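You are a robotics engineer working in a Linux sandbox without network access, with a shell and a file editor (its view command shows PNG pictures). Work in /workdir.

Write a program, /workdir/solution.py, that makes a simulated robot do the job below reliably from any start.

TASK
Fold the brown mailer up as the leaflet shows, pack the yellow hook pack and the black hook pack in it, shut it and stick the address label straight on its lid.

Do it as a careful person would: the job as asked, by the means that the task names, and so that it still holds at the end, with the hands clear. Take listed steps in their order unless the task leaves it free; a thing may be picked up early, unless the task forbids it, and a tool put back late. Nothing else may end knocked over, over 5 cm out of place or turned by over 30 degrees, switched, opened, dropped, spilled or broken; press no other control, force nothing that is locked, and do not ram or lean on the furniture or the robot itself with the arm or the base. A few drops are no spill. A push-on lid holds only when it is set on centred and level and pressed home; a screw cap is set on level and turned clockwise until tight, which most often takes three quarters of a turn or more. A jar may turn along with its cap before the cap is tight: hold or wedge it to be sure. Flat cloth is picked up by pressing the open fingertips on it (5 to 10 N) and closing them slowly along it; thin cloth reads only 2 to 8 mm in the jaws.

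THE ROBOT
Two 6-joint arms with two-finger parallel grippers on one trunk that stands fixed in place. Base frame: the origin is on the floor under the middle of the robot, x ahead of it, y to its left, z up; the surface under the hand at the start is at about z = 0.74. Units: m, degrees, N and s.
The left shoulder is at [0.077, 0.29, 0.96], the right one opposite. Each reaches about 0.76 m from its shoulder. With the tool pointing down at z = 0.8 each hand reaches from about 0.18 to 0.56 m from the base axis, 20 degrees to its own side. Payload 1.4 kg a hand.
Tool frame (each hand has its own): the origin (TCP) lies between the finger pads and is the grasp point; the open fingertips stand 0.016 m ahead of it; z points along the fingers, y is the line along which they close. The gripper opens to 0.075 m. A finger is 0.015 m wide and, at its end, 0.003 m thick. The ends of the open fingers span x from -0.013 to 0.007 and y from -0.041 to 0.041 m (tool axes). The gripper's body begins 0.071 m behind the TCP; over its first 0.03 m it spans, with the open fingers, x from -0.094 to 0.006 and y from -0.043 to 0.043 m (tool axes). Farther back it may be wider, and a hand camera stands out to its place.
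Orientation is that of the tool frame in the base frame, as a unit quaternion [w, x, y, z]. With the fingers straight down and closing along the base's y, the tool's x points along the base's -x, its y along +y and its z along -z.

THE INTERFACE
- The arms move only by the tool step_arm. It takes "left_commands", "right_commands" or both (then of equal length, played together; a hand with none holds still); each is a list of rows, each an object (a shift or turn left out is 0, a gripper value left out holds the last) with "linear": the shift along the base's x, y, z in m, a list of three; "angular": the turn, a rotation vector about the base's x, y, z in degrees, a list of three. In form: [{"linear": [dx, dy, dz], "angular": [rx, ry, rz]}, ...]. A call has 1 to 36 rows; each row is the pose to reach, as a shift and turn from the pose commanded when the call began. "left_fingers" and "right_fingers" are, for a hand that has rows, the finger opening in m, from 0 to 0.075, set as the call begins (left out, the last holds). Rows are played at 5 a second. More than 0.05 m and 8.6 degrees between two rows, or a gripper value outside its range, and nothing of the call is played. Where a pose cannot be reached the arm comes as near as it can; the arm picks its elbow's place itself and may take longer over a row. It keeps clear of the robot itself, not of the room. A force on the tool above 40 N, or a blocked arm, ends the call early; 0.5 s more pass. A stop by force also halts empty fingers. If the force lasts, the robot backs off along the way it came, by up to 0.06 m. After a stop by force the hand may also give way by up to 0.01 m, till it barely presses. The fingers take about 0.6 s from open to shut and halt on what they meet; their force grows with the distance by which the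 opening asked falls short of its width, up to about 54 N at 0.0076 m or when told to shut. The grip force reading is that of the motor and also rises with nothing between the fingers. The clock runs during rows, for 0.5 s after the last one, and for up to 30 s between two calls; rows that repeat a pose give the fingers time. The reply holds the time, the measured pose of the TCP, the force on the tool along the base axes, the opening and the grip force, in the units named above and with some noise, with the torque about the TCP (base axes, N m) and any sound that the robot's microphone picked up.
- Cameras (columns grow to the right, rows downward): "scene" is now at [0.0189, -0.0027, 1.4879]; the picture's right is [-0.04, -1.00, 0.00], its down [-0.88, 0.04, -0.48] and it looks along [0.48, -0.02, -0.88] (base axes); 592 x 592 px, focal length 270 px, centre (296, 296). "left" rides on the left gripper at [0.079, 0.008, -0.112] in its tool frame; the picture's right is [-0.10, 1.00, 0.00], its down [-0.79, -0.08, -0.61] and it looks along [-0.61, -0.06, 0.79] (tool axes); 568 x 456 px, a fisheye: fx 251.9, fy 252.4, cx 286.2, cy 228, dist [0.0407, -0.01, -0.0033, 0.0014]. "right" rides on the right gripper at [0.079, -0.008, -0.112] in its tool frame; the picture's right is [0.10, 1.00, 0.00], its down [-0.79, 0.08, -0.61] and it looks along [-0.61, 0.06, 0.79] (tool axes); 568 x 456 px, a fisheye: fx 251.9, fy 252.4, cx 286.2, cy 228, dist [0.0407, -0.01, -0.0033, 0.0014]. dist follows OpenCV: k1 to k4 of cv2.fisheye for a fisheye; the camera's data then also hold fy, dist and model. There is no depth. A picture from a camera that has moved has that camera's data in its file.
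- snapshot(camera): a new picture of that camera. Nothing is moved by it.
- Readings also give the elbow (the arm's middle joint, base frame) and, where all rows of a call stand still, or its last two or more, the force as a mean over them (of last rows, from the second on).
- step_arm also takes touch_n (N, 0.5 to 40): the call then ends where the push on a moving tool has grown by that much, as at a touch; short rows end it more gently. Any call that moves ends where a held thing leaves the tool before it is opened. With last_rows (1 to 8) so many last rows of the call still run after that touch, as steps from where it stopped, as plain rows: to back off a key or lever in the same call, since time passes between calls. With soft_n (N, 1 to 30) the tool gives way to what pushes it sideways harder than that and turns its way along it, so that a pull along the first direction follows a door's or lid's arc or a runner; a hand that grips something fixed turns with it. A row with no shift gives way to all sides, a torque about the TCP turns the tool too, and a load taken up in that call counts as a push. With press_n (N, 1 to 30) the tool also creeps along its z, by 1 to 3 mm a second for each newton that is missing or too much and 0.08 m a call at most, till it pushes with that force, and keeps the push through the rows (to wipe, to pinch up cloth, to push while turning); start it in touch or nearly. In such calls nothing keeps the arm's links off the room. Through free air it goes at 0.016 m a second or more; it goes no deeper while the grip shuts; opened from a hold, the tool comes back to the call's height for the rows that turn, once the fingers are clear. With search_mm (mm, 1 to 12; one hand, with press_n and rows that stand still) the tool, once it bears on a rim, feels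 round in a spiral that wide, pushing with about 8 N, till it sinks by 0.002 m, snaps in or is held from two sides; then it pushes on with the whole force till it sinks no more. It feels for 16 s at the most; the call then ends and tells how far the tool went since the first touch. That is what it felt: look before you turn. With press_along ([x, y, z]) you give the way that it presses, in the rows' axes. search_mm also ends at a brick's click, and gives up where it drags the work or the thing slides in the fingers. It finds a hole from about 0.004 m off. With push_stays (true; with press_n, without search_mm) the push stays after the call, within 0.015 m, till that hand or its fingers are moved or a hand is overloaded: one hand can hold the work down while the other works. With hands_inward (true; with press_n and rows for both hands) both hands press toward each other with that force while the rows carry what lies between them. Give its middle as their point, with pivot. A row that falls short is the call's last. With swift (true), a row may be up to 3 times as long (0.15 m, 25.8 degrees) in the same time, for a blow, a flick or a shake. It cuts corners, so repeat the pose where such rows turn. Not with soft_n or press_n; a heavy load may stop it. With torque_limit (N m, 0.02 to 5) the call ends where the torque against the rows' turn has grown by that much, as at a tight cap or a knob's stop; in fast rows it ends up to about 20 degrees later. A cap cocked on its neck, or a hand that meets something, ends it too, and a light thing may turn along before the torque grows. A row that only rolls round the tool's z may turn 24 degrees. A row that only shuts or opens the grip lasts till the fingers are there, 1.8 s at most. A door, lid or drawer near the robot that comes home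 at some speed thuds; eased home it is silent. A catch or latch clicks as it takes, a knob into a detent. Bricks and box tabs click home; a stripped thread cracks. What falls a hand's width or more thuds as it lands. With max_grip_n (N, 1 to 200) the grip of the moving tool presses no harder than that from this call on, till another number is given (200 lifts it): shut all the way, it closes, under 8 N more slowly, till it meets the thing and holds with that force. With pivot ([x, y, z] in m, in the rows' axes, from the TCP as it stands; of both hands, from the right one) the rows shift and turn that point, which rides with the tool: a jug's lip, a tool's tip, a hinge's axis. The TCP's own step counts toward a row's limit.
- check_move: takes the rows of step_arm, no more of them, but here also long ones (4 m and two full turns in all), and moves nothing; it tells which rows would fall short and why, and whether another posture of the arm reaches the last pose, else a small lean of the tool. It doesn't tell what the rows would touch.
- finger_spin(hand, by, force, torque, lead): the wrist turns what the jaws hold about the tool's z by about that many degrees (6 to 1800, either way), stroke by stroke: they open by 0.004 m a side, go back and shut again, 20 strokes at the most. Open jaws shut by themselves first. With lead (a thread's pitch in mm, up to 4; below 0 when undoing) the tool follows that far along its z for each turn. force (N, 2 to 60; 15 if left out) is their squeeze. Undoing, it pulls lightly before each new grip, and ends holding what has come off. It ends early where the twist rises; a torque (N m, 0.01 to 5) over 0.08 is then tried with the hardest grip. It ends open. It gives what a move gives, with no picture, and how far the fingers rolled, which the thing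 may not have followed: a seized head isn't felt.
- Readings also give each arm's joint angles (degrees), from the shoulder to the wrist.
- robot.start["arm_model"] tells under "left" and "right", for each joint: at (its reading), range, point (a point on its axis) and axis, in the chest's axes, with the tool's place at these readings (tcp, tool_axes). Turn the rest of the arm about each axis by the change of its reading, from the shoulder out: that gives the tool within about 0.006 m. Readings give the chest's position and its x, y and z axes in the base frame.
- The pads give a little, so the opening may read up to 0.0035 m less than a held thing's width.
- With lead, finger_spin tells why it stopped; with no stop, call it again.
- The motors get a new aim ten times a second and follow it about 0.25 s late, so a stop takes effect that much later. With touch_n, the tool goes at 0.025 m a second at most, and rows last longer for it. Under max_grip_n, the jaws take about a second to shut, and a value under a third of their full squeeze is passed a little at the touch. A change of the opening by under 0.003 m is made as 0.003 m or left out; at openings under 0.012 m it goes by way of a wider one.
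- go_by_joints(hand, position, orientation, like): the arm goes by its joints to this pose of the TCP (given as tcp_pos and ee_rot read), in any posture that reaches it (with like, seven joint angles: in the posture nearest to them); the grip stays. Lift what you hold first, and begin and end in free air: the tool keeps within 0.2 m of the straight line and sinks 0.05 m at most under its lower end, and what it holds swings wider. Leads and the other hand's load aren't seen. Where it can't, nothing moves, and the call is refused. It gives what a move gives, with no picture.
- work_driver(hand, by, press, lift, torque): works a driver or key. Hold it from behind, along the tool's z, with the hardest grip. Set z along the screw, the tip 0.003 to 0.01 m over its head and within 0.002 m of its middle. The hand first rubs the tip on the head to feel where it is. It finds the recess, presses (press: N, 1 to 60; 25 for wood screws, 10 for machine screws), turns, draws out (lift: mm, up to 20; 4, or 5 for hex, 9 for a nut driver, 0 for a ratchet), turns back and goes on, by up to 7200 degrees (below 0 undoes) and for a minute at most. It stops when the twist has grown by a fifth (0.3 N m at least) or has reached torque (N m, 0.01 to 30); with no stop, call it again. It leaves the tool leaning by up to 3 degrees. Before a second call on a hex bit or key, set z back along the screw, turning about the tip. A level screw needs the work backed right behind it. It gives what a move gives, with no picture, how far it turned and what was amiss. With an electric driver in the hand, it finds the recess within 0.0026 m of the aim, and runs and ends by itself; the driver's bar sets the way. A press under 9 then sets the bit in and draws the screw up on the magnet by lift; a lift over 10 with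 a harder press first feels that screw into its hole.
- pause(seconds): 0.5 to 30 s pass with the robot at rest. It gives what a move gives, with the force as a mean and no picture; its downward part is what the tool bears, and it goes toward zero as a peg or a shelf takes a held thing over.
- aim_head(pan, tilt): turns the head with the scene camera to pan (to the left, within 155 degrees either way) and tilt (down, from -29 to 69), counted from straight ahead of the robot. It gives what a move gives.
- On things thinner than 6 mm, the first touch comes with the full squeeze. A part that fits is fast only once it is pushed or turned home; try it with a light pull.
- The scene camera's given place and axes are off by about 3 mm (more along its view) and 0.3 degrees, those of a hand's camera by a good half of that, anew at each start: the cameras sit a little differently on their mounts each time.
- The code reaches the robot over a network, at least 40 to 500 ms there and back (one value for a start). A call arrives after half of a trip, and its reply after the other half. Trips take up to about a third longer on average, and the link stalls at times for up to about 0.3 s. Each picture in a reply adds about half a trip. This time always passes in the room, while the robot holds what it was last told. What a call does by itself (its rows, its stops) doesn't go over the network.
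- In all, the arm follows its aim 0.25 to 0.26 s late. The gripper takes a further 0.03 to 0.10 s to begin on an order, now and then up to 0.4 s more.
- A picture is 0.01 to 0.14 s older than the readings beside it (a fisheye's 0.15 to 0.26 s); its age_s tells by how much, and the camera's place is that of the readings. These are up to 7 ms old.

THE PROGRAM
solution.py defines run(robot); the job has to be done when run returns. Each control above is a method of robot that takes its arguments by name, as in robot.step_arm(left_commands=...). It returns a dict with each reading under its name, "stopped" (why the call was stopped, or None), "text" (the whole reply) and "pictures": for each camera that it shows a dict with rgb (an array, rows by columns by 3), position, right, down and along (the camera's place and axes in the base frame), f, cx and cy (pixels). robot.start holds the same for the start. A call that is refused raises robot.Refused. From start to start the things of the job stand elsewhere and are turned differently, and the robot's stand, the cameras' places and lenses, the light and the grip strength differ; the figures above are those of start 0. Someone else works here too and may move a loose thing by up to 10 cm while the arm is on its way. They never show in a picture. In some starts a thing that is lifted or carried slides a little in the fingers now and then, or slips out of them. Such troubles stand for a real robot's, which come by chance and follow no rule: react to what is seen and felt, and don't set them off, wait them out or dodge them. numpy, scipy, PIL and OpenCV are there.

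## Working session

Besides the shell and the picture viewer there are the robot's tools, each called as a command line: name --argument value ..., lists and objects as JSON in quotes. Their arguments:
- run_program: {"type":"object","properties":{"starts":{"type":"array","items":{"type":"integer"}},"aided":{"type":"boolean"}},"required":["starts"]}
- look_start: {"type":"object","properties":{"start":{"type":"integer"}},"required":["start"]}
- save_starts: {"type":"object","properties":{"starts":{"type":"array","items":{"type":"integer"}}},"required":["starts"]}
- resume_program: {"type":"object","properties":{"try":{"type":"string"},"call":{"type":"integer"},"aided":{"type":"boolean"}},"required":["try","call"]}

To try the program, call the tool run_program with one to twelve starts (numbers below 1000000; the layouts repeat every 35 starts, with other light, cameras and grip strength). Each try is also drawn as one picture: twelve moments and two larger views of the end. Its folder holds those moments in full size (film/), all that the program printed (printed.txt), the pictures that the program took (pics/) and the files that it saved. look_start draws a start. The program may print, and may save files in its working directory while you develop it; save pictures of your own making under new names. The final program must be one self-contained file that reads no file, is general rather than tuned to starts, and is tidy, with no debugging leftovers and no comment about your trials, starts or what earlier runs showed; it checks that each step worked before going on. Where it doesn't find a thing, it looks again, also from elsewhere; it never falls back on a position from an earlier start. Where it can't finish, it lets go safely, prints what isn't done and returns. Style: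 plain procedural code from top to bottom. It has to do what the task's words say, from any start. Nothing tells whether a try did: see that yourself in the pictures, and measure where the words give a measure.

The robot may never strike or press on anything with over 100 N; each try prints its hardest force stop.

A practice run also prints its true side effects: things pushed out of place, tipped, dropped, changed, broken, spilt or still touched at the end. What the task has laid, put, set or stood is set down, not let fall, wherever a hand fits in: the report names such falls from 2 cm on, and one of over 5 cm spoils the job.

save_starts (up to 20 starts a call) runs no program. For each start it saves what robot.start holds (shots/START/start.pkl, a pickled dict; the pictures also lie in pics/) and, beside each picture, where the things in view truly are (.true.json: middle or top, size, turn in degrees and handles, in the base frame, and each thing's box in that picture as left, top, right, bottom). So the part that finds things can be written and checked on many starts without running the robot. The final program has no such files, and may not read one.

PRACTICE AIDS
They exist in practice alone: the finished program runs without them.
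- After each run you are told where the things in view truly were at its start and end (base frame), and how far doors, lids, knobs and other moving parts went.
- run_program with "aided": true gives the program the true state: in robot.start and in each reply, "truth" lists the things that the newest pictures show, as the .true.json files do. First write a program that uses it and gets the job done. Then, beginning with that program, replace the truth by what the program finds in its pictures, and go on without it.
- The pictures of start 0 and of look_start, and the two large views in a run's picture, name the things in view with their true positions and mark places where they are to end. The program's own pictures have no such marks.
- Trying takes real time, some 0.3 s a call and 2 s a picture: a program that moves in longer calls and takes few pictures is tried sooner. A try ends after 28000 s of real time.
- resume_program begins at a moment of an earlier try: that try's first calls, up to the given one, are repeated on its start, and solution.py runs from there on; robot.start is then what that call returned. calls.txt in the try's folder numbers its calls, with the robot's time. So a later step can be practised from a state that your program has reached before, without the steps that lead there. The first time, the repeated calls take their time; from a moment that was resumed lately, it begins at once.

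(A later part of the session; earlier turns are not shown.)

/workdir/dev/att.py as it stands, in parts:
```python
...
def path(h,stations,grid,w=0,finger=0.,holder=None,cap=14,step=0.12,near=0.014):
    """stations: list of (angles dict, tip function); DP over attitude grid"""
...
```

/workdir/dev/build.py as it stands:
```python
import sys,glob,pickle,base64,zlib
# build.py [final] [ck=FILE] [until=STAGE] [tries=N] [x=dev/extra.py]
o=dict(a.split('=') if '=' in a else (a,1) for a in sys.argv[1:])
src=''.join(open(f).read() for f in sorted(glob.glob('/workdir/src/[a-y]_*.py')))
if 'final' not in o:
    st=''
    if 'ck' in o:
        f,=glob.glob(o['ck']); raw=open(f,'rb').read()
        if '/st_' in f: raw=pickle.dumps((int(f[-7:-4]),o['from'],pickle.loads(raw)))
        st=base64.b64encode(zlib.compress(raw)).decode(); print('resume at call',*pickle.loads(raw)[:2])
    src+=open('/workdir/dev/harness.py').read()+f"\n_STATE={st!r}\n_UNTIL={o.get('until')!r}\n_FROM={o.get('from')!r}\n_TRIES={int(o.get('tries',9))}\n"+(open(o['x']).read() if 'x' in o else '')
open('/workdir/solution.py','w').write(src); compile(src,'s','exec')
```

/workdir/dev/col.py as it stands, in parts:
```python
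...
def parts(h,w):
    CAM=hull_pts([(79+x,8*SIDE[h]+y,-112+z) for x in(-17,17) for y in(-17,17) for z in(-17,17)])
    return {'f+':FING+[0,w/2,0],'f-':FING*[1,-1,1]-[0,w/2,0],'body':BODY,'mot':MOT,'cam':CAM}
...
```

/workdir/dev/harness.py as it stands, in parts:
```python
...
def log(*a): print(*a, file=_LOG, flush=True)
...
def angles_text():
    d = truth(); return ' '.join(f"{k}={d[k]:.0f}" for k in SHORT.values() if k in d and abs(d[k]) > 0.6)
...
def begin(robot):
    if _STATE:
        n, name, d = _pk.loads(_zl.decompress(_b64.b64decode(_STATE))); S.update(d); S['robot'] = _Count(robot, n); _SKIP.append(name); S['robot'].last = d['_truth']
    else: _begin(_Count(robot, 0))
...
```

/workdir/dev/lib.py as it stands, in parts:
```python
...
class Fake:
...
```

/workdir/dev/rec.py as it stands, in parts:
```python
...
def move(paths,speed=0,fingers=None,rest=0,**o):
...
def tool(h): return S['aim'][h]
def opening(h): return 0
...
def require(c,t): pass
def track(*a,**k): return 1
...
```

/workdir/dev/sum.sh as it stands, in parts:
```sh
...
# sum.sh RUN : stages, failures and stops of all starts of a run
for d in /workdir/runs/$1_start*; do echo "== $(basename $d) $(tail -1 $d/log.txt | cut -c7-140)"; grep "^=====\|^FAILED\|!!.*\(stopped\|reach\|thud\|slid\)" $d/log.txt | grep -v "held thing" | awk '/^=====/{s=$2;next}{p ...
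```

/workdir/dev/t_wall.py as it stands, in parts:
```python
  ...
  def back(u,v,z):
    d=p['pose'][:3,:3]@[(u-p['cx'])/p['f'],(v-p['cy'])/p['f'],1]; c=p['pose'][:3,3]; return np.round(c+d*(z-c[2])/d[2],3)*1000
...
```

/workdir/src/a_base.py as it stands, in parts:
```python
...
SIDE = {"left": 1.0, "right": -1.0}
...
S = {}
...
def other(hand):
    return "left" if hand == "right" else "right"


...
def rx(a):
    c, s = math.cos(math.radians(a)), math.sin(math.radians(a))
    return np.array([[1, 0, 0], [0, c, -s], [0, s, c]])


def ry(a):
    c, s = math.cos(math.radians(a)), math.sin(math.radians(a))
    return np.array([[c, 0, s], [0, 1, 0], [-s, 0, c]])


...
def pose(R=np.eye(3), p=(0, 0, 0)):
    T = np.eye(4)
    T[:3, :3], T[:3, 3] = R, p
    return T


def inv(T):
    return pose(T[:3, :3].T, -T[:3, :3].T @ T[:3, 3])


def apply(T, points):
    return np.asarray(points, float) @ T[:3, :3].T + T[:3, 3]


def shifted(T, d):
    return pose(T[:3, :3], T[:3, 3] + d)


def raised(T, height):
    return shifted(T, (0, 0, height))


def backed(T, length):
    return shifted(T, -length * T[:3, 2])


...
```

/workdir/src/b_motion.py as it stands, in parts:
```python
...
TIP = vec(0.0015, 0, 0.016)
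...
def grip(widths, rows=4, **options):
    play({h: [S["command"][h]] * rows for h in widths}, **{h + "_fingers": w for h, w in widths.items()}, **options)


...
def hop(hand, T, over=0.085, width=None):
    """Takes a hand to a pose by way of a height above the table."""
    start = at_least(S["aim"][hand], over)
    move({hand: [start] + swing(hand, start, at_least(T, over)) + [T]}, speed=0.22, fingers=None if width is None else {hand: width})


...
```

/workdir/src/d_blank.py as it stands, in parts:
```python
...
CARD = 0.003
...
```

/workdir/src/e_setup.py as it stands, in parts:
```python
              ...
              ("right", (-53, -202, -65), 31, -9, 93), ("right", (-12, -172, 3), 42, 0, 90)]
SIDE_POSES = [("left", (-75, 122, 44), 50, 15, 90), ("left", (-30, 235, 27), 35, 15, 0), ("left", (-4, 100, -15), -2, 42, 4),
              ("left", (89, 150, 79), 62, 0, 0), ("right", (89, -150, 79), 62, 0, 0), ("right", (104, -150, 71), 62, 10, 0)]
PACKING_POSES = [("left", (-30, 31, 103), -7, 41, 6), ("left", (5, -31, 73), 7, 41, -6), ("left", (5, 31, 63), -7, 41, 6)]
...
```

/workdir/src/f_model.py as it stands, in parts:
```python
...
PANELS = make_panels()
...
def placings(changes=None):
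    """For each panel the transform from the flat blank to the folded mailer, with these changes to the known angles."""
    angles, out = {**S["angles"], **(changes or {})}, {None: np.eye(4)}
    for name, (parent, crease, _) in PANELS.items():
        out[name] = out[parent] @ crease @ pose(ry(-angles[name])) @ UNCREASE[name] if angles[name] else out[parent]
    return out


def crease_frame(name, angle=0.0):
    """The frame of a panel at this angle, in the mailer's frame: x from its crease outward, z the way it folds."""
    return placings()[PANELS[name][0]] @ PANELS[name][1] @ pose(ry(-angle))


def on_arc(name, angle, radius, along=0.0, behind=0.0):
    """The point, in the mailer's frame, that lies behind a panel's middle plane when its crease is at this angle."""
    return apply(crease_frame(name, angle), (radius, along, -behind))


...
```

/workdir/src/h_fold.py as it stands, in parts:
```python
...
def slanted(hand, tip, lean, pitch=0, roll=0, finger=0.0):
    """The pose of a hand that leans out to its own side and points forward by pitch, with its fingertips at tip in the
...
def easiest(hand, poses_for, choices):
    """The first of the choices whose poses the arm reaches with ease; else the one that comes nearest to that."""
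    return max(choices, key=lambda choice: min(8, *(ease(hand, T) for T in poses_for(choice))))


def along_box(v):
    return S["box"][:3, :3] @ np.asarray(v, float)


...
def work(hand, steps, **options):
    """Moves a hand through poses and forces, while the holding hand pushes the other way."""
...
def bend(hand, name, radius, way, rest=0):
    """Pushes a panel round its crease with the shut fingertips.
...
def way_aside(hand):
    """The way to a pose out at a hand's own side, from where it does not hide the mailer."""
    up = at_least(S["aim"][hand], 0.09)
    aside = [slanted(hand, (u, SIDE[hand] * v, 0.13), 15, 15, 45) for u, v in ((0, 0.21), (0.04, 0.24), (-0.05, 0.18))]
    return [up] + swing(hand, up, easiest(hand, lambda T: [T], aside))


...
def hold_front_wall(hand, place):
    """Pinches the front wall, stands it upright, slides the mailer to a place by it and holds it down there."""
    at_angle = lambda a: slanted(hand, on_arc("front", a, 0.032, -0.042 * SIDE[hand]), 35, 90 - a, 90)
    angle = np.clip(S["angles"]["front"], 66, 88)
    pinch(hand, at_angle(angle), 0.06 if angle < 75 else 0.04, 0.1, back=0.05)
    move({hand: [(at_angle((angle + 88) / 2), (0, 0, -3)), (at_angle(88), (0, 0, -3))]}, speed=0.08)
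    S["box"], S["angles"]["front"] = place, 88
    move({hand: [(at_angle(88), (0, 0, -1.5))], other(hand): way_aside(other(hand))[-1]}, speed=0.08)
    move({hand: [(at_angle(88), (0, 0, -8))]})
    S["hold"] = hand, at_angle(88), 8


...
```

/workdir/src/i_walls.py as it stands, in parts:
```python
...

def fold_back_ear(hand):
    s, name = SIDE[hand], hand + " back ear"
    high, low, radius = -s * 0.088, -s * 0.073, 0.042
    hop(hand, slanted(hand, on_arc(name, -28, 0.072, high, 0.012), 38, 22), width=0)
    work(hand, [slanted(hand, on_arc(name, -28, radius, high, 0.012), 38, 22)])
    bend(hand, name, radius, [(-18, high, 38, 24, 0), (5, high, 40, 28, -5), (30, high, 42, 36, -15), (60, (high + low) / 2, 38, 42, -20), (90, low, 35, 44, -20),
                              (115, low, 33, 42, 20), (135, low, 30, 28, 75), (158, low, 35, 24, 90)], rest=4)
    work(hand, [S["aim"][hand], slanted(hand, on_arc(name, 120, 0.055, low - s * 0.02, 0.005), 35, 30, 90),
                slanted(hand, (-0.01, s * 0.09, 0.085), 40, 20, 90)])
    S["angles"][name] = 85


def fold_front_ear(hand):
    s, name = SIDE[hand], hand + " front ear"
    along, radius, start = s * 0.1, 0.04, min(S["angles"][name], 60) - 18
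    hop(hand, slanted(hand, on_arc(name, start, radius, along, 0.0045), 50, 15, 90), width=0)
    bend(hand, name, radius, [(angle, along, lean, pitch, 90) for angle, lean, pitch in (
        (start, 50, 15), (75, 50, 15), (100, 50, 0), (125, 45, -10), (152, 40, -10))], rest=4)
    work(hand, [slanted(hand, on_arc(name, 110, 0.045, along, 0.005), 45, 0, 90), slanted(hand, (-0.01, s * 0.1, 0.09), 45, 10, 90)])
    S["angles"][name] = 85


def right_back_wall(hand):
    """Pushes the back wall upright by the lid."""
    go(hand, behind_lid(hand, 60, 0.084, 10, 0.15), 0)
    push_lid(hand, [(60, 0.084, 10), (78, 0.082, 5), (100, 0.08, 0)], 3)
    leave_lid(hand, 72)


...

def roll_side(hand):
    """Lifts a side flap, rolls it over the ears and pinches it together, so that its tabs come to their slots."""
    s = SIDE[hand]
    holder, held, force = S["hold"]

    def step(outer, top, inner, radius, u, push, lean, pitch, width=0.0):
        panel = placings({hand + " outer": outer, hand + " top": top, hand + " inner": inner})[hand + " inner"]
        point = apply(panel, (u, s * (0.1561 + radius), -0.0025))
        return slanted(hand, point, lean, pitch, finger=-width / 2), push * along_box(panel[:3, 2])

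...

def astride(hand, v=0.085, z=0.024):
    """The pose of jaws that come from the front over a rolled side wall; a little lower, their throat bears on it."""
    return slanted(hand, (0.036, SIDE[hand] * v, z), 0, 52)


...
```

```bash
cd /workdir && grep "^\(16[6-9]\|17[0-9]\|18[0-3]\) " runs/097_start2/log.txt | grep -v PIC | cut -c1-150 | sed 's/fold_side>//' | tail -13; echo; grep "^\(25[1-9]\|26[0-5]\) " runs/097_start3/log.txt | grep -v PIC | cut -c1-150| sed 's/fold_side>//' | tail -11
```

```text
170 hold_front_wall L(-58,42,33)d(-1,-1,-0)F(2,-3,-0)w2.4 R(0,-210,130)d(-3,-2,-2)F(-6,-3,-0)w0.0 | F=88 box-4,-1,-0
171 hold_front_wall L(-58,42,33)d(1,-1,1)F(1,-4,7)w2.4 |  box-5,-1,-0
173 fold_back_ear>hop R(101,-143,33)d(-2,-1,-1)F(-0,1,2)w0.0 |  box-4,-1,+1
174 fold_back_ear L(-58,41,33)d(1,-1,1)F(1,-2,5)w2.4 R(87,-116,33)d(-6,-0,-7)F(4,0,-3)w0.0 |  box-4,-1,+1
175 fold_back_ear>bend L(-58,41,33)d(1,-1,1)F(-2,-2,11)w2.4 R(37,-48,18)d(1,-1,1)F(-4,-2,2)w0.0 | rbe=162 box-5,-0,+1
176 fold_back_ear L(-58,41,33)d(0,-1,1)F(1,-0,10)w2.4 R(-10,-90,85)d(-3,-1,-2)F(1,2,-2)w0.0 | rbe=87 box-4,+1,+2 t1
177 fold_front_ear>hop R(-58,-125,45)d(-2,-0,-3)F(-1,0,2)w0.0 |  box-4,+1,+2 t1
178 fold_front_ear>bend L(-58,41,33)d(-1,-1,0)F(0,1,7)w2.4 R(-35,-52,46)d(-7,-0,-2)F(-1,-2,1)w0.0 | rfe=159 box-4,+1,+2 t1
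179 fold_front_ear L(-58,41,33)d(1,-0,1)F(-3,-1,9)w2.4 R(-10,-100,90)d(-0,1,-2)F(2,1,-1)w0.0 | rfe=85 box-4,+1,+2 t1
180 roll_side>hop R(-30,-235,27)d(-3,-1,-2)F(-1,0,1)w0.0 |  box-4,+1,+2
181 roll_side L(-58,48,42)d(-2,3,-2)F(2,-1,-2)w2.7 |  box-4,+9,+2 t1
182 roll_side R(-30,-190,7)d(-0,-1,-1)F(0,-2,1)w0.0 | ro=-2 box-3,+11,+2
183 roll_side L(-56,41,33)d(7,-8,5)F(-2,0,9)w2.7 | ro=0 box+4,-9,+1

254 fold_back_ear L(-62,43,33)d(1,-0,0)F(2,-3,5)w2.3 R(87,-116,33)d(-3,-0,-6)F(5,2,-2)w0.0 |  box-5,-3,+1
255 fold_back_ear>bend L(-62,43,33)d(0,-1,-0)F(2,-1,9)w2.3 R(37,-48,18)d(3,0,1)F(-4,-1,1)w0.0 | F=88 rbe=166 box-6,-3,+1
256 fold_back_ear L(-62,43,33)d(1,-0,-0)F(1,-2,7)w2.3 R(-10,-90,85)d(-1,1,-1)F(0,1,-3)w0.0 | rbe=89 box-6,-2,+1
257 fold_front_ear>hop R(-58,-125,45)d(-2,-0,-2)F(-0,1,2)w0.0 |  box-6,-2,+1
258 fold_front_ear>bend L(-62,43,33)d(-1,0,-0)F(1,0,6)w2.3 R(-35,-52,46)d(-5,1,-1)F(-1,-2,0)w0.0 | rfe=151 box-6,-2,+1
259 fold_front_ear L(-62,43,33)d(-0,0,-0)F(-1,0,7)w2.3 R(-10,-100,90)d(0,0,-3)F(5,3,-2)w0.0 | rfe=80 box-7,-1,+1
260 roll_side>hop R(-30,-235,27)d(-2,-0,-1)F(-3,1,2)w0.0 |  box-7,-1,+1
261 roll_side L(-62,50,41)d(-3,1,-2)F(-0,-0,2)w2.3 |  box-6,+1,+1 t11
262 roll_side R(-30,-190,7)d(1,-5,-3)F(-4,-5,2)w0.0 |  box-6,+2,+1 t11
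263 roll_side L(-60,43,34)d(-2,3,-0)F(-2,2,10)w2.3 | F=91 ro=12 rt=8 ri=8 box-7,+1,+1
265 roll_side L(-59,39,34)d(-2,2,-1)F(-4,1,10)w2.5 R(-20,-148,90)d(0,-4,-6)F(0,-3,0)w0.0 | ro=22 rt=48 ri=14 box-5,-2,+1
```

```bash
cd /workdir && cat > dev/clear.py <<'E'
exec(open('/workdir/dev/col.py').read().split("if __name__")[0])
from scipy.optimize import differential_evolution
S.clear(); begin(Fake(0)); S['angles']={n:0. for n in PANELS}; S['box']=np.eye(4)
FING=FING[::2]; _P={}
def cloud(h,w):
    if (h,w) not in _P:
        p=parts(h,w); p['body']=p['body'][::3]; p['mot']=p['mot'][::3]; _P[h,w]=np.vstack(list(p.values())),sum(([k]*len(v) for k,v in p.items()),[])
    return _P[h,w]
def pdist(name,pts,changes=None):
    """distance of points to a convex panel"""
    c=PANELS[name][2][::2,:2]; q=apply(inv(placings(changes)[name]),pts); d=np.roll(c,-1,0)-c; n=np.c_[d[:,1],-d[:,0]]/np.linalg.norm(d,axis=1)[:,None]
    n*=np.sign(((c-c.mean(0))*n).sum(1))[:,None]; out=(q[:,:2]@n.T-(c*n).sum(1)).max(1); z=np.abs(q[:,2]-CARD/2)-CARD/2
    return np.where(out>0,np.hypot(out,z.clip(0)),z)*1000
def gap(h,T,w,name,changes=None,skip=0):
    P,lab=cloud(h,w); d=pdist(name,apply(T,P),changes)+1000*(P[:,2]>0.016-skip); i=d.argmin(); return d[i],lab[i],(P[i]*1000).round()
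E
cat > dev/t_ear.py <<'E'
exec(open('/workdir/dev/clear.py').read())
h='left'; name='left back ear'; high,low=-0.088,-0.073
way=np.array([(-28,high,38,22,0),(-18, high, 38, 24, 0), (5, high, 40, 28, -5), (30, high, 42, 36, -15), (60, (high + low) / 2, 38, 42, -20), (90, low, 35, 44, -20),(115, low, 33, 42, 20), (135, low, 30, 28, 75), (158, low, 35, 24, 90)])
for B in (76,90):
  S['angles'].update({'back':B,'left wing':13,'front':88,'left front ear':0})
  for a in range(-28,165,14):
    p=[np.interp(a,way[:,0],way[:,i]) for i in range(1,5)]; T=slanted(h,on_arc(name,a,0.042,p[0],0.0045),*p[1:])
    print(B,a,(apply(T,TIP)*1000).round(),*['%s %.0f %s %s |'%(n[-5:],*gap(h,T,0,n,{name:a},s)) for n,s in(('left wing',0),(name,0.02),('left front ear',0))])
E
python3 dev/t_ear.py
```

```text
76 -28 [ 87. 120.  26.]  wing 13 body [-24. -43. -71.] | k ear 4 f- [-9. -8. -4.] | t ear 54 cam [ 96.  -9. -95.] |
76 -14 [ 78. 125.  29.]  wing 18 body [-42. -43. -71.] | k ear 5 f+ [-1.  0. -4.] | t ear 51 cam [ 96.  -9. -95.] |
76 0 [ 68. 127.  31.]  wing 26 body [-57. -43. -73.] | k ear 3 f+ [-1.  0. -4.] | t ear 49 cam [ 96.  -9. -95.] |
76 14 [ 58. 127.  33.]  wing 32 body [-67. -43. -71.] | k ear 4 f+ [-1.  0. -4.] | t ear 47 cam [ 96.  -9. -95.] |
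76 28 [ 49. 124.  36.]  wing 36 f- [-35.  -5.  -9.] | k ear 6 f+ [-1.  0. -4.] | t ear 45 cam [ 90.  -3. -95.] |
76 42 [ 39. 119.  35.]  wing 34 f- [-41.  -4.  -8.] | k ear 6 f- [-6. -9. -7.] | t ear 43 cam [ 76.   3. -95.] |
76 56 [ 31. 112.  34.]  wing 32 f- [-61.  -4. -21.] | k ear 6 f- [-6. -9. -7.] | t ear 38 cam [ 66.   9. -95.] |
76 70 [ 25. 104.  32.]  wing 28 f- [-80.  -5. -34.] | k ear 8 f- [-6. -9. -7.] | t ear 36 cam [ 64.  13. -95.] |
76 84 [21. 94. 29.]  wing 22 f- [-80.  -5. -34.] | k ear 10 f- [-6. -9. -7.] | t ear 35 cam [ 62.   7. -95.] |
76 98 [20. 84. 28.]  wing 12 f+ [-90.   5. -40.] | k ear 10 f- [-9. -8. -4.] | t ear 29 f- [  7. -11. -65.] |
76 112 [21. 73. 27.]  wing 26 body [-92.  43. -71.] | k ear 6 f- [-25.  -5.  -4.] | t ear 21 cam [ 62.   7. -95.] |
76 126 [25. 64. 26.]  wing 45 body [-28.  43. -71.] | k ear 3 f+ [-25.   5.  -4.] | t ear 18 body [  6. -41. -71.] |
76 140 [31. 56. 25.]  wing 34 body [  6.  43. -71.] | k ear 7 f+ [-22.   6.  -5.] | t ear 20 body [  6. -43. -74.] |
76 154 [39. 49. 23.]  wing 24 body [  6.  43. -71.] | k ear 11 f+ [-9.  8. -4.] | t ear 28 body [  6. -43. -74.] |
90 -28 [ 80. 120.  33.]  wing 14 body [ -3. -43. -73.] | k ear 3 f+ [-1.  0. -4.] | t ear 57 cam [ 96.  -9. -95.] |
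90 -14 [ 71. 125.  33.]  wing 18 body [-17. -43. -71.] | k ear 3 f+ [-1.  0. -4.] | t ear 53 cam [ 96.  -3. -95.] |
90 0 [ 61. 127.  33.]  wing 24 body [-24. -43. -71.] | k ear 3 f+ [-1.  0. -4.] | t ear 51 cam [ 96.  -5. -95.] |
90 14 [ 51. 127.  33.]  wing 29 body [-37. -43. -71.] | k ear 4 f+ [-1.  0. -4.] | t ear 49 cam [ 94.  -7. -95.] |
90 28 [ 41. 124.  33.]  wing 34 body [-42. -43. -71.] | k ear 4 f- [ 7. -6. -4.] | t ear 47 cam [ 82.  -3. -95.] |
90 42 [ 32. 119.  30.]  wing 33 body [-67. -43. -71.] | k ear 4 f- [  5. -10.  -6.] | t ear 43 cam [ 68.   1. -95.] |
90 56 [ 24. 112.  26.]  wing 28 body [-71. -43. -71.] | k ear 5 f- [  1. -11.  -8.] | t ear 39 cam [ 64.   3. -95.] |
90 70 [ 19. 104.  23.]  wing 23 body [-94. -43. -71.] | k ear 6 f- [  5. -10.  -6.] | t ear 35 f- [  7. -25. -55.] |
90 84 [15. 94. 19.]  wing 13 body [-94. -43. -71.] | k ear 8 f- [  5. -10.  -6.] | t ear 26 f- [  7. -19. -62.] |
90 98 [14. 84. 18.]  wing -1 f- [-78.  -3. -32.] | k ear 10 f- [-9. -8. -4.] | t ear 19 f- [  7. -13. -68.] |
90 112 [16. 73. 18.]  wing 1 body [-94.  31. -71.] | k ear 0 f- [-36.  -4.  -5.] | t ear 13 f- [  7. -25. -67.] |
90 126 [20. 64. 18.]  wing 14 body [-92.  43. -71.] | k ear -1 f+ [-25.   5.  -4.] | t ear 9 body [  6. -41. -71.] |
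90 140 [26. 56. 18.]  wing 15 body [  6.  43. -71.] | k ear 1 f+ [-22.   6.  -5.] | t ear 12 body [  6. -43. -74.] |
90 154 [34. 49. 18.]  wing 4 body [  6.  43. -71.] | k ear 5 f+ [-22.   6.  -5.] | t ear 22 body [  6. -43. -80.] |
```

```bash
cd /workdir && cat > dev/t_ear.py <<'E'
exec(open('/workdir/dev/clear.py').read())
h='left'; name='left back ear'
S['angles'].update({'back':90,'left wing':13,'front':88,'left front ear':0})
tree=cKDTree(apply(slanted('right',on_arc('front',88,0.032,0.042),35,2,90),cloud('right',0)[0]))
P=cloud(h,0)[0]; P=P[::2]; far=P[:,2]<-0.004; farther=P[:,2]<-0.012
def score(a,al,lean,pitch,roll):
    out=[]
    for B in (78,90):
        S['angles']['back']=B; T=slanted(h,on_arc(name,a,0.042,-al,0.0045),lean,pitch,roll); Q=apply(T,P)
        out+=[pdist('left wing',Q).min(),pdist('lid',Q).min(),pdist('back',Q[farther]).min()+10+max(0,a-140)/3,pdist(name,Q[far],{name:a}).min()+17,pdist('left front ear',Q).min()+6,pdist('front',Q).min()+6,Q[:,2].min()*1000+8]
    return min(min(out),tree.query(Q[::3],distance_upper_bound=.06)[0].min()*1000-12)
A=list(range(-28,175,12)); G=list(itertools.product((0.075,0.088),(28,35,42,49),(14,22,30,38,46,54),range(-30,106,15))); Ga=np.array(G)
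E=np.array([[score(a,*g) for g in G] for a in A]); np.save('/workdir/dev/E.npy',E)
print('best per angle',E.max(1).round())
D=np.abs(Ga[:,None]-Ga[None])/(0.013,7,8,15); step=np.where((D<=(1.01,1.01,1.01,2.01)).all(-1),0.02*(D**2).sum(-1),1e9)
cost=np.exp((22-E.clip(None,26))/4); acc=cost[0]; back=[]
for c in cost[1:]:
    t=acc[:,None]+step; back.append(t.argmin(0)); acc=t.min(0)+c
j=acc.argmin(); path=[j]
for b in back[::-1]: j=b[j]; path.append(j)
for a,j,e in zip(A,path[::-1],E): print(a,G[j],round(e[j]),end=' | ')
E
time python3 dev/t_ear.py
```

```text
best per angle [24. 24. 25. 25. 25. 24. 24. 24. 27. 29. 30. 26. 24. 20. 18. 16. 14.]
-28 (0.088, 49, 46, 105) 19 | -16 (0.088, 49, 46, 105) 22 | -4 (0.088, 49, 54, 90) 23 | 8 (0.088, 49, 54, 90) 25 | 20 (0.088, 49, 54, 90) 25 | 32 (0.088, 49, 54, 90) 24 | 44 (0.088, 49, 54, 90) 24 | 56 (0.088, 49, 46, 90) 24 | 68 (0.088, 49, 38, 90) 26 | 80 (0.088, 42, 30, 90) 26 | 92 (0.088, 35, 30, 75) 26 | 104 (0.088, 35, 30, 75) 26 | 116 (0.088, 35, 30, 75) 24 | 128 (0.088, 35, 30, 105) 20 | 140 (0.088, 42, 30, 105) 18 | 152 (0.088, 42, 38, 90) 16 | 164 (0.088, 42, 46, 60) 14 | 
real	0m36.927s
user	0m37.053s
sys	0m0.044s
```

```bash
cd /workdir && python3 - <<'E'
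s=open('dev/t_ear.py').read().split("A=list(range")[0].replace("    return min(min(out),tree","    return np.r_[np.minimum(out[:7],out[7:])-(0,0,10+max(0,a-140)/3,17,6,6,8),tree.query(Q[::3])[0].min()*1000].round()\n    (0,tree")
exec(s)
print('wing lid back ear fear front table other')
way=np.array([(-28,.088,42,26,0),(5,.088,42,30,0),(30,.088,44,38,10),(50,.088,48,46,45),(70,.088,47,38,90),(92,.088,36,30,90),(128,.088,35,30,90),(172,.088,40,36,90)])
for a in list(range(-28,170,16))+[172]: print(a,score(a,*[np.interp(a,way[:,0],way[:,i]) for i in range(1,5)]))
E
```

```text
wing lid back ear fear front table other
-28 [ 20.  45.  46.   5.  54. 106.  24. 174.]
-12 [ 24.  47.  51.   5.  57. 105.  26. 172.]
4 [ 26.  48.  53.   5.  57.  96.  29. 168.]
20 [ 22.  48.  53.   6.  62.  84.  29. 164.]
36 [  6.  47.  44.   7.  51.  74.  13. 151.]
52 [ 27.  45.  46.   7.  30.  51.   4. 114.]
68 [43. 44. 55.  9. 25. 34. 29. 87.]
84 [36. 45. 50.  9. 23. 30. 29. 64.]
100 [28. 43. 44. 10. 21. 26. 30. 48.]
116 [24. 39. 39. 10. 16. 21. 30. 38.]
132 [21. 33. 33. 10. 13. 19. 30. 31.]
148 [17. 26. 25. 11. 16. 17. 30. 30.]
164 [10. 16. 16.  7. 21. 20. 30. 29.]
172 [ 5. 11. 10.  5. 24. 23. 30. 31.]
```

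```bash
cd /workdir && cat > dev/t_ear2.py <<'E'
exec(open('/workdir/dev/t_ear.py').read().split("def score")[0])
def show(tag,f,a):
    out=[]
    for B in (78,90):
        S['angles']['back']=B; Q=apply(f(),P)
        out.append([pdist('left wing',Q).min(),pdist('lid',Q).min(),pdist('back',Q).min(),pdist(name,Q[far],{name:a}).min(),pdist('left front ear',Q).min(),pdist('front',Q).min(),Q[:,2].min()*1000,tree.query(Q[::3])[0].min()*1000])
    print(tag,np.min(out,0).round(),end='  ')
at=lambda a,r,*s:slanted(h,on_arc(name,a,r,-0.088,0.0045),*s)
print('wing lid back ear fear front table other')
for d in(0.06,0.03,0): show('in%d'%(d*1e3),lambda:backed(at(-24,0.075,49,46,95),d),-8)
print(); show('r60',lambda:at(-24,0.06,49,46,95),-8); print()
way=np.array([(-24,49,46,95),(10,49,52,90),(45,49,50,90),(70,46,38,90),(92,36,32,90),(128,35,32,90),(172,40,44,90)])
for i,a in enumerate(list(range(-24,170,16))+[172]): show(a,lambda:at(a,0.043,*[np.interp(a,way[:,0],way[:,i]) for i in range(1,4)]),a); print(end='\n'*(i%2))
for a,r,al in((150,.048,.095),(130,.052,.105),(115,.055,.12)): show(a,lambda:slanted(h,on_arc(name,a,r,-al,0.0045),38,38,90),90)
E
python3 dev/t_ear2.py
```

```text
wing lid back ear fear front table other
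in60 [ 64. 113. 105.  66.  84. 102.  48. 184.]  in30 [ 43.  88.  80.  38.  62.  88.  35. 167.]  in0 [ 26.  64.  56.  11.  46.  78.  21. 154.]  
r60 [ 20.  51.  43.   5.  37.  63.  22. 139.]  
-24 [ 15.  37.  29.   6.  27.  46.  24. 123.]  -8 [ 25.  44.  36.   8.  24.  48.  26. 122.]  
8 [ 33.  47.  40.   9.  23.  40.  28. 120.]  24 [ 38.  49.  41.   8.  24.  34.  29. 115.]  
40 [ 42.  49.  42.   8.  21.  30.  29. 108.]  56 [44. 47. 41.  8. 22. 29. 29. 96.]  
72 [44. 45. 40.  9. 24. 30. 29. 81.]  88 [37. 45. 39. 10. 22. 27. 30. 58.]  
104 [30. 43. 38. 11. 19. 23. 30. 44.]  120 [27. 39. 34. 11. 12. 18. 30. 34.]  
136 [25. 33. 28. 12.  8. 14. 30. 29.]  152 [23. 26. 19. 12.  9.  9. 30. 27.]  
168 [18. 17.  8.  8. 11. 10. 30. 29.]  172 [16. 15.  5.  7. 12. 11. 29. 30.]  
150 [26. 28. 23. 11. 12. 13. 37. 21.]  130 [39. 39. 38. 13. 17. 23. 47. 20.]  115 [46. 47. 47. 25. 30. 29. 62. 31.]  
```

```bash
cd /workdir && cat > dev/ed.py <<'E'
def sub(f,a,b):
    f='/workdir/src/'+f+'.py' if '/' not in f else f; s=open(f).read(); assert a in s,(f,a); open(f,'w').write(s.replace(a,b))
def cut(f,a,b,new):
    f='/workdir/src/'+f+'.py' if '/' not in f else f; s=open(f).read(); i=s.index(a); j=s.index(b,i+1) if b else len(s); open(f,'w').write(s[:i]+new+s[j:])
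E
python3 - <<'E'
exec(open('dev/ed.py').read())
cut('i_walls','def fold_back_ear','def right_back_wall','''def fold_back_ear(hand):
    """Reaches behind a back ear, under the lid's wing, and pushes it round till it lies against its wall."""
    name, along = hand + " back ear", -SIDE[hand] * 0.088
    at = lambda angle, radius, *slant, up=0: raised(slanted(hand, on_arc(name, angle, radius, along, 0.0045), *slant), up)
    beside = at(-24, 0.075, 49, 46, 95)
    hop(hand, backed(beside, 0.05), width=0)
    work(hand, [beside, at(-24, 0.05, 49, 46, 95)], speed=0.1)
    bend(hand, name, 0.043, [(angle, along, *slant) for angle, *slant in (
        (-15, 49, 47, 95), (10, 49, 52, 90), (45, 49, 50, 90), (70, 46, 38, 90), (92, 36, 32, 90), (128, 35, 32, 90), (170, 40, 44, 90))], rest=4)
    work(hand, [at(145, 0.048, 38, 38, 90, up=0.007), at(120, 0.054, 38, 36, 90, up=0.025), at(112, 0.055, 38, 30, 90, up=0.055)])
    S["angles"][name] = 88


def fold_front_ear(hand):
    s, name = SIDE[hand], hand + " front ear"
    along, radius, start = s * 0.1, 0.04, min(S["angles"][name], 60) - 18
    hop(hand, slanted(hand, on_arc(name, start, radius, along, 0.0045), 50, 15, 90), width=0)
    bend(hand, name, radius, [(angle, along, lean, pitch, 90) for angle, lean, pitch in (
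        (start, 50, 15), (75, 50, 15), (100, 50, 0), (125, 45, -10), (166, 40, -12))], rest=4)
    work(hand, [slanted(hand, on_arc(name, 110, 0.045, along, 0.005), 45, 0, 90), slanted(hand, (-0.01, s * 0.1, 0.09), 45, 10, 90)])
    S["angles"][name] = 88


''')
sub('h_fold','''    move({hand: [(at_angle(88), (0, 0, -1.5))], other(hand): way_aside(other(hand))[-1]}, speed=0.08)
    move({hand: [(at_angle(88), (0, 0, -8))]})
''','''    move({hand: raised(at_angle(88), 0.002), other(hand): way_aside(other(hand))[-1]}, speed=0.08, rest=1)
    S["box"] = shifted(place, (tool(hand) - S["aim"][hand])[:3, 3] * (1, 1, 0))
    move({hand: [at_angle(88), (at_angle(88), (0, 0, -8))]})
''')
sub('e_setup','("left", (-4, 100, -15), -2, 42, 4),\n              ','("left", (-4, 100, -15), -2, 42, 4),\n              ("left", (60, 130, 33), 49, 50, 92), ')
cut('i_walls','def roll_side','def astride','''def get_under_side(hand, pitch):
    """Tilts the mailer by its front wall, so that a side flap leaves the table, and slips the fingers under the flap."""
    s = SIDE[hand]
    holder, held, force = S["hold"]
    under = lambda v: slanted(hand, (-0.03, s * v, 0.007), 35, pitch)
    hop(hand, raised(under(0.235), 0.02), width=0)
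    edge = S["box"] @ pose(p=(0, -s * 0.088, 0))
    move({holder: [(held, (0, 0, -2)), edge @ pose(rx(s * 11)) @ inv(edge) @ held]}, speed=0.08, rest=1)
    move({hand: [raised(under(0.215), 0.008), under(0.19)]}, speed=0.1)
    hinge = S["box"] @ crease_frame("front")
    upright = hinge @ pose(ry(-3)) @ inv(hinge) @ held
    move({holder: [held, (upright, (0, 0, -force))]}, speed=0.08)
    S["hold"] = holder, upright, force
    S["angles"].update({hand + " outer": 11, hand + " top": 8, hand + " inner": 7})
    track()


def roll_side(hand, pitch):
    """Lifts a side flap, rolls it over the ears and pinches it together, so that its tabs come to their slots."""

    def step(outer, top, inner, radius, u, push, lean, pitch, width=0.0):
        panel = placings({hand + " outer": outer, hand + " top": top, hand + " inner": inner})[hand + " inner"]
        point = apply(panel, (u, SIDE[hand] * (0.1561 + radius), -0.0025))
        return slanted(hand, point, lean, pitch, finger=-width / 2), push * along_box(panel[:3, 2])

    work(hand, [step(15, 2, 2, 0.038, -0.028, 0.2, 42, pitch), step(35, 8, 6, 0.038, -0.025, 0.4, 55, min(pitch, 30)),
                step(50, 11, 9, 0.04, -0.02, 0.5, 62, 25)], speed=0.08)
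    work(hand, [step(*way, 25, 0.06) for way in (
        (60, 14, 11, 0.04, -0.015, 0.6, 62), (75, 18, 14, 0.04, -0.015, 0.6, 62), (90, 22, 18, 0.04, -0.015, 0.8, 60),
        (90, 35, 30, 0.04, -0.015, 1, 45), (90, 50, 40, 0.038, -0.015, 1.2, 34))],
        speed=0.07, fingers={hand: 0.06})
    work(hand, [step(90, 68, 55, 0.033, 0, 1.7, 21, 35, 0.046)], speed=0.05, fingers={hand: 0.046})
    work(hand, [step(90, 80, 72, 0.038, 0.015, 1, 6, 46, 0.028)], speed=0.05, fingers={hand: 0.028})
    work(hand, [astride(hand, 0.078)], speed=0.05)
    work(hand, [astride(hand)], speed=0.05, fingers={hand: 0.011}, rest=1)
    grip({hand: 0}, 5, max_grip_n=6)
    require(0.007 < opening(hand) < 0.016, f"the {hand} side wall did not roll over")
    S["angles"].update({hand + " outer": 90, hand + " top": 85, hand + " inner": 95, "back": 88})


''')
sub('i_walls','''    roll_side(hand)
    lock''','''    pitch = easiest(hand, lambda pitch: [slanted(hand, (-0.03, SIDE[hand] * 0.235, 0.007), 35, pitch)], (30, 35, 25, 20, 15))
    get_under_side(hand, pitch)
    roll_side(hand, pitch)
    lock''')
E
cat > dev/x1.py <<'E'
def fold_side(hand):
    track(); roll_side(hand,30); pressing = astride(hand, z=0.017)
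    for w,f in ((0.014,7),(0.018,7),(0.014,12)):
        work(hand, [(pressing, (0, 0, -f))], fingers={hand:w}, rest=4); log(angles_text())
        grip({hand: 0}, 5); log(angles_text())
    raise _Stop
E
python3 dev/build.py ck=runs/097_start3/st_145.pkl from=fold_side_left tries=1 x=dev/x1.py
```

```text
resume at call 145 fold_side_left
```

resume_program --try "097_start3" --call 145 --aided true

```text
start 3: the program ran to its end; ended at 331 s after 15 calls; force stops 0; side effects: sample box front is still touched; sample box left side is still touched; sample box left inner is still touched; sample box left roll is still touched; picture: runs/098_start3/film.png
truly, at the start (base frame, m): brown mailer middle [0.372, 0.139, 0.741], turned -87.0 degrees; hook pack middle [0.673, 0.357, 0.749], turned -72.0 degrees; brown mailer inside top [0.376, 0.14, 0.743], turned -87.0 degrees; hook pack middle [0.563, 0.449, 0.749], turned 26.0 degrees; address label middle [0.433, -0.264, 0.815], turned -69.0 degrees; brown mailer left wall top middle [0.365, 0.292, 0.741], turned to 0.0 degrees (shut 90.0, open 0.0); brown mailer right front ear middle [0.291, 0.026, 0.741], turned to -0.0 degrees (shut 90.0, open 0.0); brown mailer left inner wall middle [0.363, 0.325, 0.741], turned to 0.0 degrees (shut 90.0, open 0.0); brown mailer left outer wall middle [0.366, 0.258, 0.741], turned to -0.0 degrees (shut 90.0, open 0.0); brown mailer left front ear middle [0.281, 0.245, 0.741], turned to -0.0 degrees (shut 90.0, open 0.0); brown mailer right wall top middle [0.379, -0.013, 0.741], turned to 0.0 degrees (shut 90.0, open 0.0); brown mailer right inner wall middle [0.381, -0.047, 0.741], turned to 0.0 degrees (shut 90.0, open 0.0); brown mailer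 right outer wall middle [0.377, 0.02, 0.741], turned to -0.0 degrees (shut 90.0, open 0.0); brown mailer left back ear middle [0.452, 0.253, 0.741], turned to 0.0 degrees (shut 90.0, open 0.0); brown mailer front wall middle [0.285, 0.135, 0.741], turned to -0.0 degrees (shut 90.0, open 0.0); brown mailer right back ear middle [0.463, 0.034, 0.741], turned to 0.0 degrees (shut 90.0, open 0.0)
truly, at the end (base frame, m): brown mailer middle [0.436, 0.107, 0.741], turned -86.0 degrees; hook pack middle [0.673, 0.357, 0.749], turned -72.0 degrees; brown mailer inside top [0.44, 0.107, 0.743], turned -86.0 degrees; address label middle [0.433, -0.264, 0.815], turned -69.0 degrees; brown mailer left outer wall middle [0.429, 0.195, 0.772], turned to 90.4 degrees (shut 90.0, open 0.0); brown mailer left inner wall middle [0.429, 0.188, 0.773], turned to 95.1 degrees (shut 90.0, open 0.0); brown mailer left back ear middle [0.462, 0.194, 0.772], turned to 90.0 degrees (shut 90.0, open 0.0); brown mailer left wall top middle [0.429, 0.191, 0.803], turned to 85.3 degrees (shut 90.0, open 0.0); brown mailer left front ear middle [0.397, 0.189, 0.771], turned to 90.0 degrees (shut 90.0, open 0.0); brown mailer front wall middle [0.379, 0.102, 0.772], turned to 89.3 degrees (shut 90.0, open 0.0); brown mailer right front ear middle [0.398, -0.004, 0.771], turned to 25.0 degrees (shut 90.0, open 0.0); brown mailer back wall middle [0.493, 0.111, 0.772], turned to 87.8 degrees (shut 90.0, open 0.0); brown mailer left lid wing middle [0.484, 0.21, 0.858], turned to 12.1 degrees (shut 90.0, open 0.0); brown mailer right outer wall middle [0.445, -0.012, 0.742], turned to 0.7 degrees (shut 90.0, open 0.0); brown mailer right wall top middle [0.447, -0.046, 0.742], turned to 1.2 degrees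 (shut 90.0, open 0.0); brown mailer lid middle [0.496, 0.111, 0.857], turned to 0.7 degrees (shut 90.0, open 0.0)
truly, parts that move: brown mailer left wall top turns from 90 (shut) to 0 (open) degrees: 0 at the start, 0 to 85.3 on the way, 85.3 at the end; brown mailer right front ear turns from 90 (shut) to 0 (open) degrees: -0 at the start, -0 to 48.3 on the way, 25 at the end; brown mailer left inner wall turns from 90 (shut) to 0 (open) degrees: 0 at the start, 0 to 112.3 on the way, 95.1 at the end; brown mailer left outer wall turns from 90 (shut) to 0 (open) degrees: -0 at the start, -0.5 to 90.5 on the way, 90.4 at the end; brown mailer left front ear turns from 90 (shut) to 0 (open) degrees: -0 at the start, -0 to 154.8 on the way, 90 at the end; brown mailer right wall top turns from 90 (shut) to 0 (open) degrees: 0 at the start, -0.2 to 4.3 on the way, 1.2 at the end; brown mailer right inner wall turns from 90 (shut) to 0 (open) degrees: 0 at the start, 0 to 0.6 on the way, 0.6 at the end; brown mailer right outer wall turns from 90 (shut) to 0 (open) degrees: -0 at the start, -0 to 4.4 on the way, 0.7 at the end
calls 160 t=331 F=89 B=88 lfe=90 rfe=25 lbe=90 lo=90 lt=85 li=95 ro=1 rt=1 lw=12
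```

```bash
cd /workdir && tail -15 runs/098_start3/log.txt | sed 's/ R([^|]*w2\.[0-9]//; s/fold_side>//' | cut -c1-150
```

```text
153 roll_side L(36,85,24)d(-3,-1,-2)F(1,-2,-2)w11.1 |  box-0,-4,-2
154 roll_side>grip L(36,85,24)d(-3,-1,-2)F(1,-2,1)w8.8 | B=82 li=112 box-0,-3,-2
155 fold_side L(36,85,17)d(1,-5,7)F(-5,2,19)w13.9 | li=106 box-0,-3,-2
F=90 B=82 lfe=90 rfe=25 lbe=90 lo=90 lt=70 li=106 ro=1 rt=1 lw=12
156 grip L(36,85,17)d(1,-5,7)F(-5,3,20)w9.7 | li=110 box-0,-4,-2
F=90 B=82 lfe=91 rfe=25 lbe=90 lo=90 lt=69 li=110 ro=1 rt=1 lw=12
157 fold_side L(36,85,17)d(2,-7,7)F(-4,-0,17)w17.6 |  box-0,-3,-2
F=90 B=82 lfe=90 rfe=25 lbe=90 lo=90 lt=70 li=109 ro=1 rt=1 lw=12
158 grip L(36,85,17)d(2,-4,7)F(-4,2,17)w8.6 | lt=76 li=105 box+1,-4,-2
F=89 B=83 lfe=90 rfe=25 lbe=90 lo=90 lt=76 li=105 ro=1 rt=1 lw=12
159 fold_side L(36,85,17)d(4,-7,8)F(-1,-1,19)w13.4 | B=88 lt=82 li=97 box+1,-4,-2 !! heard: click, click
F=89 B=88 lfe=90 rfe=25 lbe=90 lo=90 lt=82 li=97 ro=1 rt=1 lw=12
160 grip L(36,85,17)d(3,-6,7)F(-2,0,20)w9.0 | lt=85 box+1,-4,-2
F=89 B=88 lfe=90 rfe=25 lbe=90 lo=90 lt=85 li=95 ro=1 rt=1 lw=12
===== end t=331 cpu=1 F=89 B=88 lfe=90 rfe=25 lbe=90 lo=90 lt=85 li=95 ro=1 rt=1 lw=12
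```

```bash
cd /workdir && grep -B3 -A1 "blocked" runs/097_start2/log.txt | grep -v "PIC\|FAILED" | sed 's/; the commanded.*//; s/fold_side>//' | cut -c1-200 | head -24; grep "^=====" runs/097_start2/log.txt | cut -c1-36 | tr '\n' ' '; sed -n '/^237/,/^239/p' runs/097_start2/calls.txt | cut -c1-200; grep "blocked" runs/097_start5/log.txt | head -1| cut -c100-300
```

```text
234 release>grip L(-55,40,33)d(14,-9,7)F(-1,-1,-3)w30.2 |  box+3,+2,+1
235 lock_side>release L(-54,74,83)d(21,-16,17)F(2,-1,-3)w30.2 |  box+4,+2,+0
236 lock_side>step_aside L(-50,180,130)d(22,-16,17)F(1,1,-2)w30.2 |  box+4,+2,+0
237 right_back_wall>go L(104,150,71)d(5,-12,19)F(-1,-0,0)w0.0 |  box+6,+1,+0 !! the left forearm leant on something, up to 11 N | stopped in row 16 (left hand): the arm was blocked
238 clear_hands L(109,138,90)d(-0,0,0)F(-0,1,0)w0.0 |  box+6,+1,+0
239 clear_hands>grip L(109,138,90)d(-0,0,-0)F(-1,-1,-0)w20.0 |  box+6,+1,+0
240 clear_hands L(101,179,119)d(-9,-33,-8)F(3,-9,-5)w20.0 |  box+6,+1,+0 !! the left forearm leant on something, up to 34 N
241 clear_hands L(101,179,119)d(-9,-33,-8)F(4,-9,-3)w20.0 |  box+6,+1,+0 !! the left forearm leant on something, up to 35 N
242 clear_hands>park L(-48,217,440)d(137,-76,-330)F(-0,-2,0)w20.0 |  box+5,+1,+0 !! the left forearm leant on something, up to 40 N | stopped in row 2 (left hand): the arm was blocked (forearm on some
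243 clear_hands L(89,141,110)d(0,-0,-0)F(-0,-1,0)w20.0 |  box+5,+1,+0 !! the left forearm leant on something, up to 4 N
244 clear_hands>grip L(89,141,110)d(0,0,-0)F(-0,-1,0)w40.0 |  box+5,+1,+0 !! the left forearm leant on something, up to 5 N
245 clear_hands L(86,182,138)d(-7,-31,-0)F(-3,-12,-0)w40.0 |  box+5,+0,+0 !! the left forearm leant on something, up to 41 N
246 clear_hands L(86,182,138)d(-7,-31,-0)F(-2,-12,-0)w40.0 |  box+5,+0,+0 !! the left forearm leant on something, up to 43 N
247 clear_hands>park L(-48,217,440)d(126,-72,-304)F(-4,-4,-0)w40.0 |  box+5,+1,+0 !! the left forearm leant on something, up to 46 N | stopped in row 2 (left hand): the arm was blocked (forearm on som
248 clear_hands L(77,145,136)d(0,-0,0)F(-1,-1,-1)w40.0 |  box+5,+1,+0 !! the left forearm leant on something, up to 5 N
249 clear_hands>grip L(77,145,136)d(0,-0,0)F(-1,-3,0)w60.1 |  box+5,+1,+0 !! the left forearm leant on something, up to 5 N
250 clear_hands L(78,186,164)d(-2,-30,8)F(-8,-14,1)w60.1 |  box+5,+0,+0 !! the left forearm leant on something, up to 40 N
251 clear_hands L(78,186,164)d(-2,-30,8)F(-5,-12,1)w60.1 |  box+5,+0,+0 !! the left forearm leant on something, up to 42 N
252 clear_hands>park L(-48,217,440)d(123,-67,-266)F(-1,-2,-0)w60.1 |  box+5,+1,+0 !! the left forearm leant on something, up to 44 N | stopped in row 2 (left hand): the arm was blocked (forearm on som
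253 clear_hands R(36,-85,17)d(31,23,42)F(-2,-1,-1)w9.0 |  box+41,+24,+0 t9 !! the left forearm leant on something, up to 5 N
--
255 clear_hands R(-3,-85,48)d(40,31,59)F(3,3,-1)w29.0 |  box+49,+17,-5 !! the left forearm leant on something, up to 7 N
256 clear_hands R(-3,-85,100)d(40,30,59)F(1,-0,-3)w29.0 |  box+49,+17,-5 !! the left forearm leant on something, up to 6 N
257 clear_hands>park R(-137,-417,440)d(44,30,59)F(0,2,-5)w29.0 |  box+49,+17,-5 !! the left forearm leant on something, up to 8 N
===== survey t=0  ===== fold_front_wall t=6  ===== fold_back_wall t=188 rfe=25 ===== fold_side_left t=286 rfe=25 lb ===== fold_side_right t=386 lfe=90 r ===== press_sides t=670 lfe=90 rfe=9 ===== put_in_pack_yellow t=690 lfe=9 ===== put_in_pack_black t=723 lfe=90 ===== fold_wing_left t=754 lfe=90 lo ===== fold_wing_right t=808 F=89 B=8 ===== fold_flap t=859 F=89 B=89 lfe= ===== shut_lid t=898 lfe=90 rfe=90 r ===== stick_label t=949 F=89 Lid=91  ===== end t=1031 cpu=27 lt=82 237 546.7 s step_arm
238 547.7 s step_arm
239 549.6 s step_arm
box+3,-6,-1 t1 !! stopped in row 4 (left hand): the arm was blocked; the commanded pose is now the measured one
```

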